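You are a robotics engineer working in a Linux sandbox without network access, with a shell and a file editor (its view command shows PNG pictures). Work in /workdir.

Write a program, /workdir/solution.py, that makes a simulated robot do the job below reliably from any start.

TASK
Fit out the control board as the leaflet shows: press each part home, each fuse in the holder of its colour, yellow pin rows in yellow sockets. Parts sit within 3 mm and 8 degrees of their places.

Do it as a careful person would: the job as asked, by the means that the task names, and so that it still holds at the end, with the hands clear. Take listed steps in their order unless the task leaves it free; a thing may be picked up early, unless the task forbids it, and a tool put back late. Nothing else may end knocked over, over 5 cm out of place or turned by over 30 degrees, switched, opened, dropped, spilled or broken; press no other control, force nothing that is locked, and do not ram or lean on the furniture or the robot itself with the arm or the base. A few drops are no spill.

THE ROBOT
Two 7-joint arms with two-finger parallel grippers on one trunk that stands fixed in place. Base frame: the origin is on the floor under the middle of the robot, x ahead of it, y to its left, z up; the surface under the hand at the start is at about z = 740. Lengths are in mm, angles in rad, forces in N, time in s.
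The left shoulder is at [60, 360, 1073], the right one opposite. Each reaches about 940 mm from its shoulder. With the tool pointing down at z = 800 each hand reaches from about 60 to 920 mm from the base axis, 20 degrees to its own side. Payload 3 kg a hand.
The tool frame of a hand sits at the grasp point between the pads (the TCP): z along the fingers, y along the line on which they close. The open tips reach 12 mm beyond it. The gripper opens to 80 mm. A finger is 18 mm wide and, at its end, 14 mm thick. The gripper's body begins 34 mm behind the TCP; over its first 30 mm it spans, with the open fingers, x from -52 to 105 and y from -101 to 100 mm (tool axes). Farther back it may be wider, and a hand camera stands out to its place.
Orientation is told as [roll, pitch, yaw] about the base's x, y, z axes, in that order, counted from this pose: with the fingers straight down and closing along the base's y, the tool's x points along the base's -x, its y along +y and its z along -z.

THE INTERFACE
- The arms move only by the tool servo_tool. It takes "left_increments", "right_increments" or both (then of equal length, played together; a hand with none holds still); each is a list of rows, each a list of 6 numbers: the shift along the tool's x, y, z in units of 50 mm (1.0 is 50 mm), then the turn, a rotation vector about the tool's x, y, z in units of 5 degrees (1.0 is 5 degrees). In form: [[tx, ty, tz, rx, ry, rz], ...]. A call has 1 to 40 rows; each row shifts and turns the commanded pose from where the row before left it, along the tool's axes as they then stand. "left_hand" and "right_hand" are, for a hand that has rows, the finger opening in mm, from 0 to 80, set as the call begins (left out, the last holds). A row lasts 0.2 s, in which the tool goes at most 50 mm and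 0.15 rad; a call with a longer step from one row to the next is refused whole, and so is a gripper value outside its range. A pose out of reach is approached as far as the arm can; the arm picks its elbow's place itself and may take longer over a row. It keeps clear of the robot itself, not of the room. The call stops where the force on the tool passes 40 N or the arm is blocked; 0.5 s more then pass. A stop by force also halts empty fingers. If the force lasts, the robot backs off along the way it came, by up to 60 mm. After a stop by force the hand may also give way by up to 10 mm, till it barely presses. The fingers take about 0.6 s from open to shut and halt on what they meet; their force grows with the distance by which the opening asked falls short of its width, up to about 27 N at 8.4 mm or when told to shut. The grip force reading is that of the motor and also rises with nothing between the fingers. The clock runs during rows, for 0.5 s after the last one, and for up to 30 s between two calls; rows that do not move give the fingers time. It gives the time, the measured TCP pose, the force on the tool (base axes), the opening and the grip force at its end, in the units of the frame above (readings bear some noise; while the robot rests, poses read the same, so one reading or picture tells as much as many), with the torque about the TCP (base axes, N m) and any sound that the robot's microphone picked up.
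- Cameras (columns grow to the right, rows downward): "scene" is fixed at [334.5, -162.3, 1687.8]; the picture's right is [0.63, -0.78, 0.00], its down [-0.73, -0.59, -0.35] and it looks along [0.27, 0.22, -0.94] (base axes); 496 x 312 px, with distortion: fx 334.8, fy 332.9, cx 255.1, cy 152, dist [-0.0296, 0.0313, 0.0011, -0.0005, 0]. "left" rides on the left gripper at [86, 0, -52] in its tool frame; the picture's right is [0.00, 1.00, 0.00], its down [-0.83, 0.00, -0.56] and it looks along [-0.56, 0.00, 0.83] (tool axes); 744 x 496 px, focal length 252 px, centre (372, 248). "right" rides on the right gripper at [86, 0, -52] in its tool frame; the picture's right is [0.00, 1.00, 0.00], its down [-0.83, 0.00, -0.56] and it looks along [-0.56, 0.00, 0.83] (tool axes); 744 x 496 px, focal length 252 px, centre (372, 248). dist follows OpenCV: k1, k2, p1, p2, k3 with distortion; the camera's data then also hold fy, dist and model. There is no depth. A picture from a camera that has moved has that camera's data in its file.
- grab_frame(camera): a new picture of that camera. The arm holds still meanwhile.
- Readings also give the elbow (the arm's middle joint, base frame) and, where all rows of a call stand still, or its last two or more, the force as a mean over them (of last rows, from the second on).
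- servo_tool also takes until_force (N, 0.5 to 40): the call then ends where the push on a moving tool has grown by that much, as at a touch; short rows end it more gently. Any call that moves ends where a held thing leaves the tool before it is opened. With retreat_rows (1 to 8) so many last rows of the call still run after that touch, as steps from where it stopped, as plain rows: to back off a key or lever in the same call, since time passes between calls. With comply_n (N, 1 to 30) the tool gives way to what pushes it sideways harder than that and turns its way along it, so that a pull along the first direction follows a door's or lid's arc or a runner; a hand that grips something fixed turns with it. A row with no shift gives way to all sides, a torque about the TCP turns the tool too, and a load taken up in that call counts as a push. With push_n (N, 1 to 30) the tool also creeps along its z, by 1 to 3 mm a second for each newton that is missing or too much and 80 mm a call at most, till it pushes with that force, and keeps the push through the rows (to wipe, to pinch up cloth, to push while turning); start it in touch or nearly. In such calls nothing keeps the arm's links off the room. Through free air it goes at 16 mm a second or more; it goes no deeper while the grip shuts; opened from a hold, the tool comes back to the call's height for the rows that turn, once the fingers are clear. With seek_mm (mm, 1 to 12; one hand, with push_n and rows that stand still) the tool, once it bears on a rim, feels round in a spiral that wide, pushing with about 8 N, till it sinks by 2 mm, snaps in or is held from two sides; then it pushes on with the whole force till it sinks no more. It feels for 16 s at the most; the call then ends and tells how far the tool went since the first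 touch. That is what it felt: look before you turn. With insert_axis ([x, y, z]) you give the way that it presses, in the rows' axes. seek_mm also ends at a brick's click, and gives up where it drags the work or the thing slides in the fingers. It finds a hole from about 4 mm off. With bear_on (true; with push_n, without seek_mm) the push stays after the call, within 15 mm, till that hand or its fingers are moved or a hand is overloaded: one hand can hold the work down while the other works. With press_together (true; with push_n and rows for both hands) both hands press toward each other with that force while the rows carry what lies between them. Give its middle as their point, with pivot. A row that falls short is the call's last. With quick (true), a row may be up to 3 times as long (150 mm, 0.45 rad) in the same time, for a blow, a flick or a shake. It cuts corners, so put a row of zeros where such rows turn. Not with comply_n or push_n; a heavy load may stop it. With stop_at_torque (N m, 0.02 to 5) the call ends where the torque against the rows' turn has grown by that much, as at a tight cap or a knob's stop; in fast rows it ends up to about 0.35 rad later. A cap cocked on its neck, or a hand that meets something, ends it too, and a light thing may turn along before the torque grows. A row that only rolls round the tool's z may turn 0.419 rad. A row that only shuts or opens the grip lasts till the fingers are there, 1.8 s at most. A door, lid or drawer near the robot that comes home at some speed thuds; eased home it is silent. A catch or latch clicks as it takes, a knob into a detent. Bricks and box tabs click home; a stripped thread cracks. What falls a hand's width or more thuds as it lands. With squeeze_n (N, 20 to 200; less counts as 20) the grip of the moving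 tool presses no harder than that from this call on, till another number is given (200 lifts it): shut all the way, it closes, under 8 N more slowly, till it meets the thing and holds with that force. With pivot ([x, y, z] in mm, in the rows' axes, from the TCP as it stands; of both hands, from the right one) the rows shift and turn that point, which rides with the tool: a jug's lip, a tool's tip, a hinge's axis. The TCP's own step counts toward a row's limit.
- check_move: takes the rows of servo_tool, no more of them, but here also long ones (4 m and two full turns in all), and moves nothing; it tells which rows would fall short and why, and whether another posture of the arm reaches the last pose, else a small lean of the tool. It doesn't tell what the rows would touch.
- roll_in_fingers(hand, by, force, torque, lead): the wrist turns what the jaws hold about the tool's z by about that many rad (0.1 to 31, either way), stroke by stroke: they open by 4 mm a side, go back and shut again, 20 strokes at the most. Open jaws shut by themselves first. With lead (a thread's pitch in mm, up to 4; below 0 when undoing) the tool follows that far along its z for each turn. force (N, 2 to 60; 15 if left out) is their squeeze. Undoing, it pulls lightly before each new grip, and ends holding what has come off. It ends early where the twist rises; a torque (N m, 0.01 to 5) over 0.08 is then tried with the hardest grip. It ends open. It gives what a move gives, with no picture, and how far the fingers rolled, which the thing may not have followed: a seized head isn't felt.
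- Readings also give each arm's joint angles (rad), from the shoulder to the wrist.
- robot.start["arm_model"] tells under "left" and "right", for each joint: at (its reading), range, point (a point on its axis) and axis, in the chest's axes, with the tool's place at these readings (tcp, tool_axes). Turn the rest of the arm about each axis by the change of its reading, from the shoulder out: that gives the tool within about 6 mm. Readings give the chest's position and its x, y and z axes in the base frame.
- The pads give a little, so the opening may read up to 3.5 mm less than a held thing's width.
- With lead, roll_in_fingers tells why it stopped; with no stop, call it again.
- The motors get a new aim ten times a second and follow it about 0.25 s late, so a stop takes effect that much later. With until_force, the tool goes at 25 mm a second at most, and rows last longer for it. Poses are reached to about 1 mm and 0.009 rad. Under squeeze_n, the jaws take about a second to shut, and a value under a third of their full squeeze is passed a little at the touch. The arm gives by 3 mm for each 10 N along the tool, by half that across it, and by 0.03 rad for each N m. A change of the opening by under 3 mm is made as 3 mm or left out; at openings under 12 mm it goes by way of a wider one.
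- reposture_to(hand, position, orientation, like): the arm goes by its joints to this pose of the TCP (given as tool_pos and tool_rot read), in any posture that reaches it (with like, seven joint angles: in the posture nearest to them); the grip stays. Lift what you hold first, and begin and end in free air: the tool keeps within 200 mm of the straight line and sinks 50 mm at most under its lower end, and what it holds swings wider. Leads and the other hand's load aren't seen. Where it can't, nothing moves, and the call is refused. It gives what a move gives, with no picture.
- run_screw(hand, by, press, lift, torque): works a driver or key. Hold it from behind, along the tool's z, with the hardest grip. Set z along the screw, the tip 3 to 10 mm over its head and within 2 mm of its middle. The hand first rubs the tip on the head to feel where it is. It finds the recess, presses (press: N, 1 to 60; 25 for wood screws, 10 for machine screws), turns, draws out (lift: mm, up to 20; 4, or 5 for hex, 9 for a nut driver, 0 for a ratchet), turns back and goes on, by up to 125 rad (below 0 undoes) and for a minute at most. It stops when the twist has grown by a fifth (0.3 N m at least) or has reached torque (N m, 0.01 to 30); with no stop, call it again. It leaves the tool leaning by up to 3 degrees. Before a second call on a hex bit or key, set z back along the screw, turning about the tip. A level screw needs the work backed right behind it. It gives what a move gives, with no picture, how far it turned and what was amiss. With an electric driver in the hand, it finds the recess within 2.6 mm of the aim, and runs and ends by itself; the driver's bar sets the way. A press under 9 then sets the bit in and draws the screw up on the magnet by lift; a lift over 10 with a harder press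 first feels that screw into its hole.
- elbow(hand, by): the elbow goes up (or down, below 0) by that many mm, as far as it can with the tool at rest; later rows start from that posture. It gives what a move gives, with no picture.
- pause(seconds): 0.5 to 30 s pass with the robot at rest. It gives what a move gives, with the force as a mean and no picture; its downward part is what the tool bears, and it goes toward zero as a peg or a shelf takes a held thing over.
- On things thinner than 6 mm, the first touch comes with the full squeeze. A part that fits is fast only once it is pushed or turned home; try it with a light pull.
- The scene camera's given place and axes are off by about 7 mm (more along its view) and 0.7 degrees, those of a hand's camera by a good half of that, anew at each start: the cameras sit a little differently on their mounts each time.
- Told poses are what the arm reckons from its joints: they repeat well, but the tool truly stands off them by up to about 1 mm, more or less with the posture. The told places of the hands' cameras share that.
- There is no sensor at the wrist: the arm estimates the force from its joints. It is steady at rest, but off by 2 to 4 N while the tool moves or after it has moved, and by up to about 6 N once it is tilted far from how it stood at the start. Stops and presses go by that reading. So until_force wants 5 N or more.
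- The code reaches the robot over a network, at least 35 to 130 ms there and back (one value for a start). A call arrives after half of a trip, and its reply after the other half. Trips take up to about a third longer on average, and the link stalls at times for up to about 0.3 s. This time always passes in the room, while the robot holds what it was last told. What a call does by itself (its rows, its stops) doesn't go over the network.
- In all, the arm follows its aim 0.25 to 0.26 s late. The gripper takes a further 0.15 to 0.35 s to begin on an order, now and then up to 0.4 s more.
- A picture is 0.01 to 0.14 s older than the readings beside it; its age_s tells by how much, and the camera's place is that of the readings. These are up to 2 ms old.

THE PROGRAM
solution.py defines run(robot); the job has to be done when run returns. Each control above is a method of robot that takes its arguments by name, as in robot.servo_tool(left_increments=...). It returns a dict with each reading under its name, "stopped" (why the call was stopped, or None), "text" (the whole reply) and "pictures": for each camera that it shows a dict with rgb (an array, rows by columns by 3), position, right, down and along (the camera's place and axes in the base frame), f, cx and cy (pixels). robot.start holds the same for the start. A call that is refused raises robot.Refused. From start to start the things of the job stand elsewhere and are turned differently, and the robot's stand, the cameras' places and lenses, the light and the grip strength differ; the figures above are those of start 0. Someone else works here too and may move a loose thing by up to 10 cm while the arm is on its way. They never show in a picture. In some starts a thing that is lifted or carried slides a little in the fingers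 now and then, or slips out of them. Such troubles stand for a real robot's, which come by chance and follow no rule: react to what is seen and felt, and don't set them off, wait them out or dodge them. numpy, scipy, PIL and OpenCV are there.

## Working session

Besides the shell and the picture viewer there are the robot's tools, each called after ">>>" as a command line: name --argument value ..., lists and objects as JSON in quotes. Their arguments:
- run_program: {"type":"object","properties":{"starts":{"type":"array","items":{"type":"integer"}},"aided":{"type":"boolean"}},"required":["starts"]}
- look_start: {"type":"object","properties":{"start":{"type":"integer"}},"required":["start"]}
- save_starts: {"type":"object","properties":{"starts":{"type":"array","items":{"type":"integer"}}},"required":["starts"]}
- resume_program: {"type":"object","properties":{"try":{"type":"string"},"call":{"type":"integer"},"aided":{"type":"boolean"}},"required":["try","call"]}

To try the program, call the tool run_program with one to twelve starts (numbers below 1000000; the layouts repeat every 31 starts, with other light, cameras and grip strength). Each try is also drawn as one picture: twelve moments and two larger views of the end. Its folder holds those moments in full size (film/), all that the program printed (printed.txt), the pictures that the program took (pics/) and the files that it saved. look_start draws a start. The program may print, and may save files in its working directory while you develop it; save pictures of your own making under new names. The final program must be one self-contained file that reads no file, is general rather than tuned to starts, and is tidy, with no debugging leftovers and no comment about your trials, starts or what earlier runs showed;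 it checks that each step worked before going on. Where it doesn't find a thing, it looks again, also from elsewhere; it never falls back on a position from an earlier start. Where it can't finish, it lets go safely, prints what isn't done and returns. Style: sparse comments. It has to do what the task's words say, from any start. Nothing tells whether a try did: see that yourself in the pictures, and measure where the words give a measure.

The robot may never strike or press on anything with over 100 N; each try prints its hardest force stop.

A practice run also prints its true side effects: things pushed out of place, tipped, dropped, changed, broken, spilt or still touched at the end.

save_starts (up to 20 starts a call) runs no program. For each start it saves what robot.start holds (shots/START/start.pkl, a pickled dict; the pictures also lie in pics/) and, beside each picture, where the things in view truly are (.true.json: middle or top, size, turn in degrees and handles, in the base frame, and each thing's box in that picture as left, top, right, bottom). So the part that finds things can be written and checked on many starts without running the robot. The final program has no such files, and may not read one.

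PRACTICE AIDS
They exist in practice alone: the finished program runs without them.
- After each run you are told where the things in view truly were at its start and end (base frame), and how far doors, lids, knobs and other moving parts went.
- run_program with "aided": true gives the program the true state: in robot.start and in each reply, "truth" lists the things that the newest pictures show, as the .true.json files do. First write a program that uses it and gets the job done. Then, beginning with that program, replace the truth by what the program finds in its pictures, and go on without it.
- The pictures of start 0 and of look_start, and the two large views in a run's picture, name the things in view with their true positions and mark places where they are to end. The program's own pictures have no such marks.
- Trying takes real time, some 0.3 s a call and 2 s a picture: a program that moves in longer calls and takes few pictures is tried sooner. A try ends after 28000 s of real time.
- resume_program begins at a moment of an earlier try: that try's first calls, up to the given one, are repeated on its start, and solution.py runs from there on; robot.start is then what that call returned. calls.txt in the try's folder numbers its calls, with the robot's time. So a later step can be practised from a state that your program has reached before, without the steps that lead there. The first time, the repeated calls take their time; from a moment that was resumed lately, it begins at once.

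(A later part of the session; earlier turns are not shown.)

```bash
cd /workdir; cat src/65_parts.py src/70_finder.py
```

```text
# ---------------------------------------------------------------- finding the parts

PLAN_X, PLAN_Y = np.arange(-440, 440, 1.5), np.arange(-430, 240, 1.5)


def floor_under(points):
    """Height of the table, the kit board or the control board under points, in the board's frame."""
    x, y = abs(points[..., 0]), abs(points[..., 1])
    return np.select([(x < 88) & (y < 63), (x < 270) & (y < 110)], [0, KIT_TOP], TABLE_TOP)


HUES = {"red": (-25, 12), "green": (95, 165), "blue": (205, 243), "purple": (243, 300)}
TELLTALES = {"driver": "blue", "blue fuse": "blue", "red fuse": "red", "display": "red", "radio": "purple",
             "plug": "green", "relay": "any"}


def hues_of(image, on_board=False):
    """Masks by hue; on the green board only a green that is lighter than its surroundings counts."""
    hue, saturation, light = np.moveaxis(cv2.cvtColor(image, cv2.COLOR_RGB2HSV), 2, 0)
    strong = (saturation > 0.27) & (saturation * light > 12)
    masks = {name: strong & ((hue - low) % 360 < high - low) for name, (low, high) in HUES.items()}
    if np.any(on_board):
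        masks["green"] &= ~on_board | (light > 8 + 1.4 * cv2.medianBlur(np.clip(light, 0, 255).astype(np.uint8), 61))
    return masks


def telltales(view, board, known):
    """Maps of a picture, by hue, and for anything off-colour or sharp-edged; known things are left out."""
    def over(z, x, y, middle=0):
        return (abs(view.ground(board @ shift(0, middle, z))) < (x, y)).all(2)

    image, tray = blurred(view.image, 0.9), over(0, 98, 74) | over(KIT_TOP, 98, 74)
    wood = over(KIT_TOP, 267, 107)
    lines = (over(KIT_TOP, 273, 113) | over(TABLE_TOP, 273, 113)) & ~wood | over(KIT_TOP, 34, 8, -95)
    plain = ~(view.covered(known, 4) | lines | tray)
    light = np.log(image + 25)
    edges = np.hypot(cv2.Sobel(light, -1, 1, 0), cv2.Sobel(light, -1, 0, 1)).max(2)
    edges = cv2.morphologyEx(np.clip(edges * 2 - 0.7, 0, 1) * plain, cv2.MORPH_CLOSE, np.ones((7, 7)))
    colour = np.clip(strangeness(image, np.where(plain, wood, 0.5)) / (5 + 0.08 * image.mean(2)) - 0.5, 0, 1)
    layers = hues_of(image, tray)
    foreign = over(0, 79, 54) & (layers["green"] | (image[..., 1] < 1.1 * image[..., ::2].max(2)))
    foreign = cv2.morphologyEx(foreign.astype(np.float32), cv2.MORPH_OPEN, np.ones((6, 6)))
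    layers["any"] = np.where(tray, foreign, np.maximum(edges * 0.7, colour))
    blank = np.where(view.covered(view.things, 5), np.nan, ~view.covered(known[1 + len(NESTS):], 4))
    return {name: (layer * blank).astype(np.float32) for name, layer in layers.items()}


def evidence(views, board, known):
    """The telltale maps of many views merged into plans of the bench, and the plans' grid."""
    plan = lattice(np.eye(4), PLAN_X, PLAN_Y)
    plan[..., 2] = floor_under(plan) + 6
    points, totals, weights = apply(board, plan), dict.fromkeys([*HUES, "any"], 0), 0.1
    for view in views:
        flat = {name: view.sample(points, layer) for name, layer in telltales(view, board, known).items()}
        weight = (200 / norm(points - view.pose[:3, 3], axis=2)) ** 5 * np.isfinite(flat["any"])
        totals, weights = {name: totals[name] + np.nan_to_num(flat[name]) * weight for name in flat}, weights + weight
    on_table = points[..., 0] > TABLE_EDGE + 10
    return {name: (total / weights * on_table).astype(np.float32) for name, total in totals.items()}, plan


def thickest(signs, plan, start, radius):
    """Climbs from a spot to the middle of the evidence round it; gives that and the area of evidence there."""
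    for _ in range(8):
        weight = signs * (norm(plan[..., :2] - start[:2], axis=2) < radius)
        start = (np.tensordot(weight, plan, 2) + 1e-3 * start) / (weight.sum() + 1e-3)
    return start, weight.sum() * (plan[0, 1, 0] - plan[0, 0, 0]) ** 2


class Kind:
    """A sort of part, with the ways in which it can lie on a flat top."""

    def __init__(self, name):
        self.name, self.shape = name, Shape(PARTS[name])
        self.boxes = Boxes.around(self.shape)
        self.twins = [np.eye(4), turn(z=180)] if "fuse" in name else [np.eye(4)]
        low, high = self.shape.low, self.shape.high
        self.weight = np.average((low + high) / 2, 0, (high - low).prod(1))
        self.pins, self.top = -low[:, 2].min(), high[:, 2].max()
        self.hue, self.outline = TELLTALES[name], Shape(merged(PARTS[name]))
        self.hue_weight = 100 * (name in ("driver", "radio", "relay"))
        planes, downs = ConvexHull(self.shape.verts).equations, []
        for plane in planes:
            down = plane[:3]
            foot = self.weight - down * (down @ self.weight + plane[3])
            fresh = all(apply(twin, down) @ other < 0.995 for other in downs for twin in self.twins)
            if fresh and (planes @ np.r_[foot, 1]).max() < 0.3:
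                downs.append(down)
        self.rests = [align(down, (0, 0, -1)) for down in downs]
        middle = shift(*self.shape.centre) if name == "plug" else shift(z=self.top / 2)
        tips = {"relay": (0, 90, 180, 270), "plug": (0, 180)}.get(name, (0, 180)[:len(self.twins)])
        self.lookalikes = np.array([middle @ turn(y=tip) @ turn(z=yaw) @ inv(middle)
                                    for tip in tips for yaw in (0, 180)[:3 - len(self.twins)]])

    @cached_property
    def grasps(self):
        return face_grasps(self.shape, 0) + face_grasps(self.shape, 1)

    def pricks(self, grasps):
        """Which of some grasps would press on the points of the pins."""
        pins = Boxes(*(field[self.boxes.poses[:, 2, 3] < 0] for field in (self.boxes.poses, self.boxes.sizes)))
        close = finger_boxes(grasps.width - 5).at(grasps.pose).gap(pins) < 1
        return close & (abs(grasps.pose[..., 2, 1]) > 0.2) & (self.name != "plug")

    def lying(self, turned, at, floor):
        pose = shift(*at) @ turned @ shift(*-self.shape.centre)
        return shift(z=floor - apply(pose, self.shape.verts)[:, 2].min()) @ pose

    def differ(self, a, b):
        centre = shift(*self.shape.centre)
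        return min((apart(a @ twin @ centre, b @ centre) for twin in self.twins), key=lambda d: d[1])

    def alike(self, a, b, degrees=10):
        return norm(apply(a - b, self.shape.centre)) < degrees / 3 and any(
            ((a @ twin)[:3, :3] * b[:3, :3]).sum() > 1 + 2 * np.cos(np.radians(degrees)) for twin in self.twins)


KINDS = {name: Kind(name) for name in PARTS}


class Part:
    """A part as last seen; its pose is in the base frame, or in the tool's while it is held.

    lead is the misfit by which this pose has beaten those that look like it."""

    def __init__(self, kind, pose, lead=0.0):
        self.kind, self.pose, self.lead = kind, pose, lead

    def at(self, pose):
        return Part(self.kind, pose, self.lead)

    @property
    def middle(self):
        return apply(self.pose, self.kind.shape.centre)


def settled(part, board):
    """The part laid exactly on the table or the kit board, if it was seen to lie about so."""
    kind, up = part.kind, part.pose[2, :3]
    floor = board[2, 3] + floor_under(apply(inv(board) @ part.pose, kind.weight))
    rest = max(((rest @ twin)[2, :3] for rest in kind.rests for twin in kind.twins), key=lambda rest: rest @ up)
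    pose = kind.lying(frame(part.pose[:3, :3]) @ align(rest, up), part.middle, floor)
    mm, degrees = kind.differ(pose, part.pose)
    flat = mm < 2.5 and degrees < 8 and kind.boxes.at(pose).gap(FLOORS.at(board)) > -1
    return part.at(pose) if flat else part


def held_still(kind, pose, degrees, mm):
    """A prior on a pose, its spreads given in the base's axes about the part's middle."""
    link = carry(shift(*kind.shape.centre) @ frame(pose[:3, :3].T))
    return pose, link.T @ stiffness(degrees, mm) @ link


def part_patches(kind, views, things, points, step, border=2):
    patches = [Patch(view, kind.shape, points, border, step, 3 if step == 1 else 2, things + view.things, plain=1,
                     strict=0.3 if step == 1 else 1) for view in views]
    return [patch for patch in patches if not patch.empty]


def bare_misfit(patches):
    return max(sum(patch.compare(None, False)[0] for patch in patches), 1)


def recognise(kind, priors, views, things, oddness):
    """Fits guesses at a part's pose to views of a spot, ever finer; gives the best.

    oddness tells for a kind and its poses by how many mm these float or sink into the bench."""
    best, middle = [(prior[0], prior) for prior in priors], shift(*kind.shape.centre)
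    ways = np.r_[np.eye(3), -np.eye(3)]
    tips = [middle @ turn(*12 * way) @ inv(middle) for way in ways] + [np.eye(4)]
    for step, count, slack, keep, jogs in ((2, 2, 0.7, 4, []), (2, 3, 0.7, 4, tips),
                                           (1, 3, 0.4, 1, [shift(*1.2 * way) for way in ways])):
        best += [(best[0][0] @ jog, held_still(kind, best[0][0] @ jog, 15, 4)) for jog in jogs]
        window = np.concatenate([apply(pose, kind.outline.verts) for pose, _ in best])
        patches = part_patches(kind, views[:count], things, window, step, 5)
        poses, costs, _ = zip(*(fit(patches, pose, prior, slack, 10) for pose, prior in best))
        odd = np.maximum(oddness(kind, np.array(poses)) - 2 * slack - 0.5, 0)
        kept = []
        for k in np.argsort(np.divide(costs, bare_misfit(patches)) + 0.03 * odd):
            if len(kept) < keep and not any(kind.alike(poses[k], other) for other, _ in kept):
                kept.append((poses[k], best[k][1]))
        best = kept
    return Part(kind, best[0][0])


def likeliest(parts, views, things):
    """Of parts of different kinds, the one that best explains the same window of some views; in a tie the larger."""
    def misfit(part):
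        patches = part_patches(part.kind, views, things, window, 1, 5)
        return fit(patches, part.pose, held_still(part.kind, part.pose, 1, 0.7), 0.4, 4)[1] / part.kind.shape.radius ** 0.5

    window = np.concatenate([apply(part.pose, part.kind.outline.verts) for part in parts])
    return min(parts, key=misfit)


def refine(part, views, things, prior, slack=0.4):
    """The part as some views show it, starting from the pose of the prior."""
    pose = prior[0]
    for step in (2, 1):
        patches = part_patches(part.kind, views, things, apply(pose, part.kind.shape.verts), step, 4 + 4 * step)
        pose = fit(patches, pose, prior, slack)[0]
    return part.at(pose)


def right_way_round(part, views, things, oddness):
    """The part, or the same with its pins elsewhere or its rows swapped, whichever the views favour."""
    kind, odd = part.kind, oddness(part.kind, part.pose @ part.kind.lookalikes)
    likes = kind.lookalikes[odd < odd[0] + 3]
    costs = np.r_[-part.lead / 2, np.zeros(len(likes) - 1)]
    for patch in part_patches(kind, views, things, np.concatenate([apply(part.pose @ like, kind.outline.verts) for like in likes]), 1, 6):
        tries = []
        for _ in range(2):
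            like = likes[1 + np.argmin(tries[0][1:]) if tries and len(likes) > 1 else 0]
            body = fit([patch], part.pose @ like, held_still(kind, part.pose @ like, 2, 0.8), 0, 8)[0] @ inv(like)
            tries.append([patch.colour_misfit(body @ like, kind.hue_weight) for like in likes])
        costs += np.min(tries, 0)
    best = costs.argmin()
    return Part(kind, part.pose @ likes[best], np.delete(costs, best).min(initial=costs[best] + 1000) - costs[best])


def sharpness(patches, pose):
    """By what share the misfit grows, at the least, when the shape is drawn 1.5 mm aside in every view."""
    here = sum(patch.compare(pose, False)[0] for patch in patches)
    aside = [sum(patch.compare(shift(*patch.view.pose[:3, axis] * way) @ pose, False)[0] for patch in patches)
             for axis in (0, 1) for way in (1.5, -1.5)]
    return min(aside) / max(here, 1) - 1


def plainness(part, views, things):
    """How well views bear out a part: its sharpness, and the share of the misfit that it takes away."""
    patches = part_patches(part.kind, views, things, apply(part.pose, part.kind.shape.verts), 1, 8)
    pose = fit(patches, part.pose, held_still(part.kind, part.pose, 0.5, 0.3), 0, 4)[0]
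    return sharpness(patches, pose), 1 - sum(patch.compare(pose, False)[0] for patch in patches) / bare_misfit(patches)


def likeness(part, views):
    """How much of the contrast between a part's paints some views show where it is drawn; 1 if all."""
    shape, pairs = part.kind.shape, [np.zeros((2, 1))]
    paints = np.r_[np.zeros((1, 4)), np.c_[COLOURS[shape.tints // 6], np.ones(len(shape.tints))]].astype(np.float32)
    for patch in part_patches(part.kind, views, [], apply(part.pose, shape.verts), 1):
        drawn = paints[patch.draw(shape, patch.to_camera @ part.pose)[0]]
        drawn = blurred(cv2.resize(drawn, (patch.w, patch.h), interpolation=cv2.INTER_AREA), patch.blur)
        pair = np.log(np.array([drawn[..., :3], patch.image])[:, drawn[..., 3] > 0.9].reshape(2, -1) + 30)
        pairs.append(pair - pair.sum(1, keepdims=True) / max(pair.shape[1], 1))
    drawn, seen = np.concatenate(pairs, 1)
    return drawn @ seen / (drawn @ drawn + 1)


def all_turns(count):
    """Orientations spread evenly."""
    k = np.arange(count) + 0.5
    near, far = np.sqrt(k / count), np.sqrt(1 - k / count)
    a, b = 2 * np.pi * k / np.sqrt(2), 2 * np.pi * k / 1.533751168755204
    turns = Rotation.from_quat(np.c_[near * np.sin(a), near * np.cos(a), far * np.sin(b), far * np.cos(b)])
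    return np.array([frame(rot) for rot in turns.as_matrix()])


def grain(dx, dy):
    """Edges as two channels that do not tell light-to-dark from dark-to-light; strong ones count alike."""
    return np.stack([dx * dx - dy * dy, 2 * dx * dy], -1) / (dx * dx + dy * dy + 1)[..., None]


def flat_signs(view, kind, grid, floor, things):
    """For a view laid flat: how well each spot suits a part's own hue, brass and greys, and its edges."""
    image = blurred(view.image, 0.9)
    image[view.covered(things, 1)] = np.nan
    flat = view.sample(grid, image)
    seen = cv2.erode(np.isfinite(flat[..., 0]).astype(np.float32), np.ones((3, 3)))
    flat = np.nan_to_num(flat) + 1
    hues, warmth = hues_of(flat, floor == 0), (flat @ WARM) / (flat @ GREY + 25) / (WOOD @ WARM)
    coloured, wooden = np.any(list(hues.values()), 0), floor == KIT_TOP
    light = np.log(flat + 20) * 2.2
    edges = grain(cv2.Sobel(light, -1, 1, 0), cv2.Sobel(light, -1, 0, 1)).mean(2)
    own = 1.6 * hues.get(kind.hue, coloured) - 0.6
    brass = (1 - wooden) * (np.clip(warmth * 2 - 0.6, 0, 1) - 0.3) - 0.5 * coloured
    greys = wooden * (np.clip(1.6 - warmth * 2, 0, 1) - 0.6) - 0.7 * coloured
    return (np.dstack([own, brass, greys, 3 * blurred(edges, 1)]) * seen[..., None]).astype(np.float32)


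def flat_models(kind, poses, eye, at, half):
    """What flat_signs would like to see of a part at each of many poses, 1 mm to the pixel."""
    shape, size = kind.outline, 2 * half + 1
    sheets = np.zeros((len(poses), size, size), np.uint8)
    rays = poses[:, None, :3, 3] + shape.verts @ poses[:, :3, :3].transpose(0, 2, 1) - eye
    corners = (eye + rays * (at[2] - eye[2]) / rays[..., 2:] - at)[..., :2] + half
    tints, labels = np.unique(shape.tints, return_inverse=True)
    for sheet, uv, seen in zip(sheets, np.round(corners * 16).astype(np.int32), inv(poses)[:, :3] @ np.r_[eye, 1]):
        for k in shape.order(seen):
            cv2.fillConvexPoly(sheet, uv[shape.faces[k]], int(labels[k]) + 1, cv2.LINE_8, 4)
    sheets = sheets.reshape(-1, size)
    paints = COLOURS[tints // 6].astype(np.float32)
    own = np.any(list(hues_of(paints[None]).values()), 0)[0]
    brass = ~own & (paints @ WARM > 30)
    sorts = np.r_[np.zeros((1, 3)), np.c_[own, brass, ~own & ~brass]].astype(np.float32)
    shades = blurred(np.r_[np.zeros((1, 4)), np.c_[sorts[1:, 0] + 1, paints.mean(1) / 100, np.cos(tints), np.sin(tints)]].astype(np.float32)[sheets], 0.6)
    edges = grain(*(cv2.Sobel(shades, -1, *order) for order in ((1, 0), (0, 1)))).mean(2)
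    return np.dstack([sorts[sheets], edges]).reshape(len(poses), -1)


def shortlist(kind, views, things, board, at, perch, reach=14, keep=20):
    """The poses near a spot, lying flat, leaning or perched that high, that correlate best with two views, as priors."""
    spot, half = apply(inv(board), at), int(kind.shape.radius * 1.15) + 2
    floors = np.unique(floor_under(spot + np.array(list(product((-20, 20), (-20, 20), (0,)))))) + board[2, 3]
    floors = floors[-1:] + perch if perch else floors
    at = np.r_[at[:2], floors.mean() + 8]
    flat = [kind.lying(turn(z=yaw) @ rest, at, floor) for floor in floors if not perch
            for rest in kind.rests for yaw in range(0, 360, 10)]
    leaning = [kind.lying(turned, at, floors[0] + 2) for turned in all_turns(1000)]
    poses, steps, score = np.array(flat + leaning), np.arange(-half - reach, half + reach + 1.0), 0
    grid = lattice(shift(*at), steps, steps)
    for view in views[:2]:
        eye = view.pose[:3, 3]
        under = apply(inv(board), eye + (grid - eye) * (board[2, 3] + KIT_TOP - eye[2]) / (at[2] - eye[2]))
        signs = flat_signs(view, kind, grid, floor_under(under), things + view.things)
        windows = np.lib.stride_tricks.sliding_window_view(signs, (2 * half + 1, 2 * half + 1, 5))
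        match = (flat_models(kind, poses, eye, at, half) @ windows.reshape((2 * reach + 1) ** 2, -1).T)
        match = match.reshape(len(poses), 2 * reach + 1, -1)
        match[len(flat):] = 0.97 * maximum_filter(match[len(flat):], (1, 3, 3))
        score = score + match
    score, guesses = score.reshape(len(poses), -1), []
    for k in np.argsort(-score.max(1))[:300]:
        pose = shift(*np.array(divmod(score[k].argmax(), 2 * reach + 1))[::-1] - reach) @ poses[k]
        lies, same = k < len(flat), [prior[0] for lay, prior in guesses if lay == (k < len(flat))]
        if len(same) < keep // 2 and not any(kind.alike(pose, other, 22) for other in same):
            guesses.append((lies, held_still(kind, pose, *(((0.7, 0.7, 15), (4, 4, 0.25)) if lies else (15, 4)))))
    return [prior for _, prior in guesses]


def best_views(views, at):
    """The views that show a spot, the nearest first."""
    def shows(view):
        u, v = view.project(at).astype(int)
        return view.sees(at, 28) and not view.covered(view.things, 14)[v, u]

    return sorted(filter(shows, views), key=lambda view: norm(view.pose[:3, 3] - at))


def kit_piece(board, at):
    """The bit of the kit board near a spot."""
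    x, y, _ = apply(inv(board), at)
    (x0, x1), (y0, y1) = np.clip((x - 65, x + 65), -270, 270), np.clip((y - 65, y + 65), -110, 110)
    if x0 == x1 or y0 == y1:
        return []
    return [(Shape([block((x0 + x1) / 2, (y0 + y1) / 2, x1 - x0, y1 - y0, TABLE_TOP, KIT_TOP - 0.3, "wood")]), board)]


def find_leaflet(signs):
    """The foot of the leaflet in the board's frame: the longest line in a plan of evidence that has clear table before it."""
    best, step = (0, None), PLAN_X[1] - PLAN_X[0]
    for yaw in np.arange(-20, 20.1, 0.5):
        along = lattice(turn(z=yaw), PLAN_X, np.arange(60, 260, step))
        cells = ((along[..., :2] - (PLAN_X[0], PLAN_Y[0])) / step).astype(np.float32)
        turned = cv2.remap(signs, cells[..., 0], cells[..., 1], cv2.INTER_LINEAR)
        line = cv2.blur(turned[6:] - turned[:-6], (int(420 / step), 3), borderType=cv2.BORDER_CONSTANT)
        _, top, _, (u, v) = cv2.minMaxLoc(line)
        if top > best[0]:
            best = top, shift(*along[v + 6, u, :2], TABLE_TOP) @ turn(z=yaw) @ shift(y=2)
    return best[1] if best[0] > 0.3 else None


def find_heaps(signs):
    """Where the plan shows things much larger than a part, and the room to leave them, in the board's frame."""
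    solid = cv2.morphologyEx((signs > 0.4).astype(np.uint8), cv2.MORPH_OPEN, np.ones((9, 9)))
    _, labels, stats, _ = cv2.connectedComponentsWithStats(solid)
    cut = (stats[:, 0] == 0) | (stats[:, 0] + stats[:, 2] == len(PLAN_X))
    large, spans = np.flatnonzero(stats[:, 4] > np.where(cut, 80, 1800))[1:], []
    for u, v, wide, deep, _ in stats[large]:
        x0, x1 = PLAN_X[u] - 250 * (u == 0), PLAN_X[u + wide - 1] + 250 * (u + wide == len(PLAN_X))
        y0, y1 = PLAN_Y[v], PLAN_Y[v + deep - 1]
        spans += [(x0 + 10, x1 - 10, y0, y1, TABLE_TOP, TABLE_TOP + 30)]
        spans += [(x0 + 60, x1 - 60, y0 - 20, y1 + 20, TABLE_TOP, TABLE_TOP + 140)] * int(x1 - x0 > 150)
    return cv2.dilate(np.isin(labels, large).astype(np.uint8), np.ones((17, 17))) > 0, spans


def peaks(signs, plan, least, radius=13):
    """Spots where the evidence is thickest, the strongest first."""
    signs, spots = blurred(signs, 4), []
    while signs.max() > least and len(spots) < 12:
        v, u = np.unravel_index(signs.argmax(), signs.shape)
        spots.append(plan[v, u])
        cv2.circle(signs, (int(u), int(v)), radius, 0, -1)
    return spots


class Finder(Bench):
    """Finds the loose parts and how they lie."""

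    def missing(self):
        """The kinds of which not all parts are accounted for."""
        known = [part.kind.name for part in self.loose + list(self.seated.values()) + [h.held for h in self.hands] if part]
        wanted = [name for name, _, _ in SEATS]
        return [kind for name, kind in KINDS.items() if known.count(name) < wanted.count(name)]

    def chart(self, views):
        """Plans of what is not yet explained; notes the leaflet and large things on the way."""
        signs, plan = evidence(views, self.board, self.things())
        foot = find_leaflet(signs["any"]) if self.foot is None else inv(self.board) @ self.foot
        paper = np.zeros(plan.shape[:2], bool)
        if foot is not None:
            self.foot, across = self.board @ foot, apply(inv(foot), plan)
            paper = (across[..., 1] > -8) & (abs(across[..., 0]) < 215 + across[..., 1])
        heaps, spans = find_heaps(signs["any"] * ~paper)
        if self.clutter is None:
            self.clutter = [Boxes.spanning(span).at(self.board) for span in spans]
        self.set_board(self.board)
        return {hue: layer * ~(paper | heaps) for hue, layer in signs.items()}, plan

    def on_floor(self, at):
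        return np.r_[at[:2], self.board[2, 3] + floor_under(apply(inv(self.board), at)) + 6]

    def on_board(self, at):
        return (abs(apply(inv(self.board), at)[:2]) < (92, 67)).all()

    def close_views(self, at):
        """Two near views of a spot, from sides that change with each visit."""
        views, aside = [], ASIDE[sum(norm(at - spot) < 15 for spot in self.inspected) % 3]
        self.inspected.append(at)
        for hand in sorted(self.hands, key=lambda hand: hand.side * (self.board[1, 3] - at[1])):
            self.clear_away(hand.other, at)
            if hand.width < 70 and not hand.held:
                hand.grip(80)
            views += filter(None, [self.glance(hand, at, 105, yaw + aside, 26) for yaw in (-45, 45)])
            if len(views) > 1:
                break
        return views

    def oddness(self, kind, poses):
        boxes = kind.boxes.at(poses)
        return np.maximum(-boxes.gap(FLOORS.at(self.board)), boxes.gap(self.scenery()))

    def identify(self, kinds, views, at):
        """The part of one of these kinds that best fits some views of a spot, and how plainly it shows."""
        known, parts = self.things(), []
        things = known + kit_piece(self.board, at)
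        ways = list(product((known, []), (0, 8, 16))) if self.on_board(at) else [(known, 0)]
        for kind in kinds:
            priors = [prior for hidden, perch in ways for prior in shortlist(kind, views, hidden, self.board, at, perch)]
            parts.append(recognise(kind, priors, views, things, self.oddness))
        part = right_way_round(likeliest(parts, views[:3], things), views[:3], things, self.oddness)
        part = refine(part, views[:3], things, held_still(part.kind, part.pose, 1, 0.7))
        belief = np.interp(likeness(part, views[:2]), (0.15, 0.35), (0, 1)) * (self.oddness(part.kind, part.pose) < 5)
        return settled(part, self.board), sum(plainness(part, views[:2], things)) * belief

    def inspect(self, kinds, at, views):
        """Looks closely at a spot, twice if in doubt, and notes the part there, if any; adds to the views."""
        part, score = None, 0
        for _ in range(2):
            close = self.close_views(at)
            best = best_views(close, at) + best_views(views, at)
            views += close
            if best:
                part, score = max((part, score), self.identify(kinds, best, at), key=lambda found: found[1])
            if not 0.15 < score < 0.6:
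                break
        found = part and score > (0.55 if part.kind.hue == "any" else 0.28)
        trace("inspect", at.round(), part and part.kind.name, score, part and part.lead, views=part and best[:2],
              things=part and [(part.kind.shape, part.pose)])
        if found:
            self.loose.append(part)
            self.unknown = [place for place in self.unknown if norm((place - part.middle)[:2]) > 22]
        return found

    def search(self, views):
        """Looks closely at whatever the views hint at, coloured things first, till all parts are found."""
        for hues, least in ((list(HUES), 0.1), (list(HUES), 0.06), (["any"], 0.25), (["any"], 0.13)):
            if not self.missing():
                break
            signs, plan = self.chart(views)
            self.unknown = [apply(self.board, spot) for spot in peaks(signs["any"], plan, 0.45)]
            spots = [(hue, apply(self.board, thickest(signs[hue], plan, spot, 17)[0]))
                     for hue in hues for spot in peaks(signs[hue], plan, least, 22 if hue == "any" else 13)]
            for hue, at in sorted(spots, key=lambda spot: spot[1][1] * (len(hues) > 1)):
                kinds = [kind for kind in self.missing() if hue in (kind.hue, "any")]
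                near = [part.middle for part in self.loose if hue in (part.kind.hue, "any")]
                near += [place for sort, place in self.empty if sort == hue]
                if kinds and all(norm((at - place)[:2]) > 12 for place in near):
                    kinds += [part.kind for part in self.loose if part.kind.hue == hue]
                    if not self.inspect(list(dict.fromkeys(kinds)), at, views):
                        self.empty.append((hue, at))
        self.unknown = []

    def survey(self):
        """Looks over the whole bench; what may have been mistaken for a missing part is looked at afresh."""
        missing = self.missing()
        self.loose = [part for part in self.loose if all(kind is part.kind or kind.hue != part.kind.hue for kind in missing)]
        self.empty, self.surveys = [], self.surveys + 1
        self.search([view for hand in self.hands[::-1] for view in self.sweep(hand, self.surveys - 1)])

    def look_for(self, kind, at, fell=False):
        """Finds a part again: where it should be, then round there, then all over the bench."""
        at, views = self.on_floor(at), []
        if not fell and self.inspect([kind], at, views):
            return
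        hand = self.hands[int(at[1] < self.board[1, 3])]
        self.clear_away(hand.other, at)
        hand.grip(0)
        self.search(views + [view for view in (self.glance(hand, at, 210, yaw, 12) for yaw in (-40, 40)) if view])
        if kind in self.missing():
            self.survey()
```

```bash
cd /workdir; cat src/15_models.py src/00_geometry.py
```

```text
# ---------------------------------------------------------------- the things of the job
# A part's origin lies in the plane on which it seats, with its pins below; a socket's lies in its top.

def headers(half, count, pin=0.55, long=5.78):
    prisms, (low, high) = [], CARD
    for x, paint in ((-half, "yellow"), (half, "black")):
        prisms += [block(x, 0, 2.26, count * 2.54, 0, low, paint), block(x, 0, 2.06, count * 2.54, high, high + 0.5, paint)]
        prisms += [block(x, (k - (count - 1) / 2) * 2.54, pin, pin, -long, 0, "gold") for k in range(count)]
    return prisms


def driver(root=6.73, wide=8.8, deep=13.86, fin=0.98):
    return headers(6.35, 8) + [block(0, 0, 15.33, 20.29, *CARD, "white"), block(0, 0, wide, deep, CARD[1], root, "navy")] + [
        block(0, k * (deep - fin), wide, fin, root, 15.5, "navy") for k in np.linspace(-1, 1, 6) / 2]


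def radio():
    return headers(8.89, 8) + [
        block(0, 0, 20.3, 25.41, *CARD, "purple"), block(0, -2.97, 13.14, 15.95, CARD[1], 7.1, "steel"),
        block(0, 9.35, 13.45, 5.04, CARD[1], CARD[1], "copper")]


def display(top=8.49):
    return headers(16.51, 4) + [
        block(0, 0, 36.36, 25.51, *CARD, "wine"), block(0, 0, 28.02, 22.13, CARD[1], top, "white"),
        block(0, 0, 24.68, 17.67, top, top, "screen")]


def fuse(paint, lip=9.71):
    return [block(side * 4.59, 0, 4.95, 0.55, -6.78, 0, "steel") for side in (-1, 1)] + [
        block(0, 0, 18.47, 3.85, 0, lip, paint), block(0, 0, 18.92, 4.6, lip, 12.38, paint)]


def relay(wide=5.99, thick=0.55, long=8.77, x=5.45, top=23.14):
    return [block(-x, 0, wide, thick, -long, 0, "gold"), block(x, 0, thick, wide, -long, 0, "gold"),
            block(0, 0, 22.6, 14.94, 0, top, "grey"), block(-8.04, 0, 4.78, 11.91, top, top, "white")]


def plug(top=13.45, deep=11.5):
    return [wedge(-3.15, 3.13, 14.17, 9.46, -7.52, 0, "green"), block(0, 0, 14.78, deep, 0, top, "green")] + [
        prism for side in (-1, 1) for prism in (disc(side * 3.51, 0, 2.04, top, top + 0.55, "steel"),
                                                block(side * 3.8, -deep / 2 - 1 / 20, 4.08, 1 / 10, 2.94, 7.96, "slate"))]


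def strips(half, count):
    return [prism for x, paint in ((-half, "yellow"), (half, "black")) for prism in (
        block(x, 0, 3.9, count * 2.54 + 1.11, -STRIP, 0, paint), block(x, 0, 1.61, count * 2.54 - 0.69, 0, 0, paint + " slot"))]


def holder(paint):
    return [block(0, 0, 18.94, 8.24, -HOLDER, 0, paint)] + [
        block(side * 4.61, 0, 6.51, 1.86, 0, 0, paint + " slot") for side in (-1, 1)]


def relay_socket(x=5.51, long=14.13, wide=8.9, slot=7.44, slit=1.93):
    return [block(-x / 1 + (2 * x - wide / 2 - long / 2) / 2, 0, 2 * x - wide / 2 + long / 2, wide, -BASE, 0, "ivory"),
            block(x, 0, wide, long, -BASE, 0, "ivory"),
            block(-x, 0, slot, slit, 0, 0, "ivory slot"), block(x, 0, slit, slot, 0, 0, "ivory slot")]


def plug_socket(outer=5.26, inner=3.45):
    return [wedge(-outer, outer, 19.8, 12.97, -SHROUD, 0, "mint"), wedge(-inner, inner, 14.46, 9.74, 0, 0, "mint slot")]


def finger(pad=9.36, root=-5.03, tip=10.34, knee=-22.23, outer=26.09, inner=17.95, half=8.31, wide=8.04):
    """Its x is the tool's y from the pad's face, its y the tool's z."""
    return [([(0, root), (pad, root), (pad, tip), (0, tip)], -half, half, "pad"),
            ([(pad, root), (14.81, root), (14.41, tip), (pad, tip)], -half, half, "finger"),
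            ([(inner, knee), (outer, knee), (16.15, root), (7.95, root)], -wide, wide, "finger"),
            ([(inner, -34), (outer, -34), (outer, knee), (inner, knee)], -wide, wide, "finger"),
            ([(12, -34), (inner, -34), (inner, knee), (13, knee)], -wide, wide, "finger")]


CARD = 2.45, 4.17
STRIP, HOLDER, BASE, SHROUD = 7.65, 9.1, 9.85, 7.84
FINGER = Shape(finger())
PARTS = {"driver": driver(), "radio": radio(), "red fuse": fuse("red"), "blue fuse": fuse("blue"), "relay": relay(),
         "display": display(), "plug": plug()}

# The seats in the leaflet's order, on the board whose origin is the middle of its top face.
SEATS = [("driver", strips(6.35, 8), (-60 + 29 * k, 32, STRIP)) for k in range(4)] + [
    ("radio", strips(8.89, 8), (59.94, 29.97, STRIP)),
    ("red fuse", holder("red"), (-21.17, -2.65, HOLDER)), ("blue fuse", holder("blue"), (11.84, -2.75, HOLDER)),
    ("relay", relay_socket(), (-57.7, -2.56, BASE)), ("display", strips(16.51, 4), (53.91, -21.74, STRIP))] + [
    ("plug", plug_socket(), (-62.16 + 29 * k, -37.56, SHROUD)) for k in range(3)]
MARKS = [(Shape(prisms), shift(*at)) for _, prisms, at in SEATS]
MARKS += [(Shape([block(0, 0, 11.74, 11.09, 0, 0.46, "slate")]), shift(19.74, -43.87))]
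MARKS += [(Shape([disc(0, 0, 2.61, 0, 1.06, "white")]), shift(x * 75.89, y * 50.89)) for x in (-1, 1) for y in (-1, 1)]

KIT_TOP, TABLE_TOP = -12.2, -26.2
NESTS = [([block(0, 0, 8.66, 18.08, 0, 10.51, "slate")], (x, y)) for x in (-234.92, -183.13) for y in (8.1, 65.91)]
NESTS += [([block(0, 0, 13.4, 23.2, 0, 10.5, "slate")], (-127.6, 66.2)),
          ([block(0, 0, 28.5, 23.2, 0, 10.5, "slate")], (-134.7, -2.6))]
NESTS += [([block(0, 0, 21.13, 7.44, 0, 7.94, "slate")], (x, 60.53)) for x in (140.1, 194.72)]
NESTS += [([block(0, side * 5.74, 23.27, 2.18, 0, 10.35, "slate") for side in (-1, 1)]
           + [block(side * 10.72, 0, 2.32, 9, 0, 9.66, "slate") for side in (-1, 1)], (164.72, 3.63))]
NESTS += [([wedge(-6.3, 7.53, 22.47, 15.13, 0, 8.16, "slate")], (x, -59.3)) for x in (130.19, 179.63, 229.52)]
NESTS = [(Shape(prisms), shift(*at, KIT_TOP + 0.4)) for prisms, at in NESTS]
TRAY = Shape([block(0, 0, 176, 126, KIT_TOP, -2, "black"), block(0, 0, 160, 110, -2, -0.1, "board")] + [
    block(x * 88, y * 61, 16, 22, KIT_TOP, y / 100, "slate") for x in (-1, 1) for y in (-1, 1)])


def fingers(width):
    """The two fingers as things in the tool's frame."""
    return [(FINGER, turn(z=yaw) @ shift(y=width / 2) @ frame(np.eye(3)[:, [1, 2, 0]])) for yaw in (0, 180)]
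"""Fits out the control board: finds each part, turns it upright between the hands and presses it home."""
from functools import cached_property
from itertools import product

import cv2
import numpy as np
from scipy.ndimage import maximum_filter
from scipy.optimize import least_squares
from scipy.sparse.csgraph import shortest_path
from scipy.spatial import ConvexHull
from scipy.spatial.transform import Rotation

HANDS = ("left", "right")
inv = np.linalg.inv
norm = np.linalg.norm


class Trouble(Exception):
    """A step did not work."""


class NoWay(Trouble):
    """A move is not possible, and was not made."""


class Lost(Trouble):
    """A part is not where it was thought to be."""

    def __init__(self, kind, at, fell=False):
        super().__init__(f"the {kind.name} {'slipped out' if fell else 'is not to be had'} at {at.round()}")
        self.kind, self.at, self.fell = kind, at, fell


# ---------------------------------------------------------------- geometry

def frame(rot=None, at=(0, 0, 0)):
    pose = np.eye(4)
    if rot is not None:
        pose[:3, :3] = rot
    pose[:3, 3] = at
    return pose


def shift(x=0.0, y=0.0, z=0.0):
    return frame(at=(x, y, z))


def turn(x=0.0, y=0.0, z=0.0):
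    """A turn by a rotation vector given in degrees."""
    return exp(np.r_[np.radians([x, y, z]), 0, 0, 0])


def exp(step):
    return frame(cv2.Rodrigues(np.array(step[:3], float))[0], step[3:6])


def log(pose):
    return np.r_[Rotation.from_matrix(pose[:3, :3]).as_rotvec(), pose[:3, 3]]


def apart(a, b):
    """Distance in mm and angle in degrees between two poses."""
    d = log(inv(a) @ b)
    return norm(d[3:]), np.degrees(norm(d[:3]))


def apply(pose, points):
    return np.asarray(points, float) @ pose[:3, :3].T + pose[:3, 3]


def placed(pose, at):
    return frame(pose[:3, :3], at)


def between(a, b, share):
    d = log(inv(a) @ b) * share
    return a @ exp(d)


def unit(v):
    return np.asarray(v, float) / norm(v)


def align(a, b):
    """The least turn that takes direction a to direction b."""
    return frame(Rotation.align_vectors([b], [a])[0].as_matrix())


def level(pose):
    return placed(align(pose[:3, 2], (0, 0, 1)) @ pose, pose[:3, 3])


def stiffness(degrees, mm):
    """Information matrix of a pose known to so many degrees and mm about and along its axes."""
    return np.diag(np.r_[np.radians(np.broadcast_to(degrees, 3)), np.broadcast_to(mm, 3)] ** -2.0)


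def carry(pose):
    """Maps a small step of frame A, in its own axes, to that of the frame at A @ pose."""
    rot, at = pose[:3, :3], pose[:3, 3]
    out = np.zeros((6, 6))
    out[:3, :3] = out[3:, 3:] = rot.T
    out[3:, :3] = -rot.T @ np.cross(np.eye(3), at)
    return out


DOWN = turn(y=180)
```

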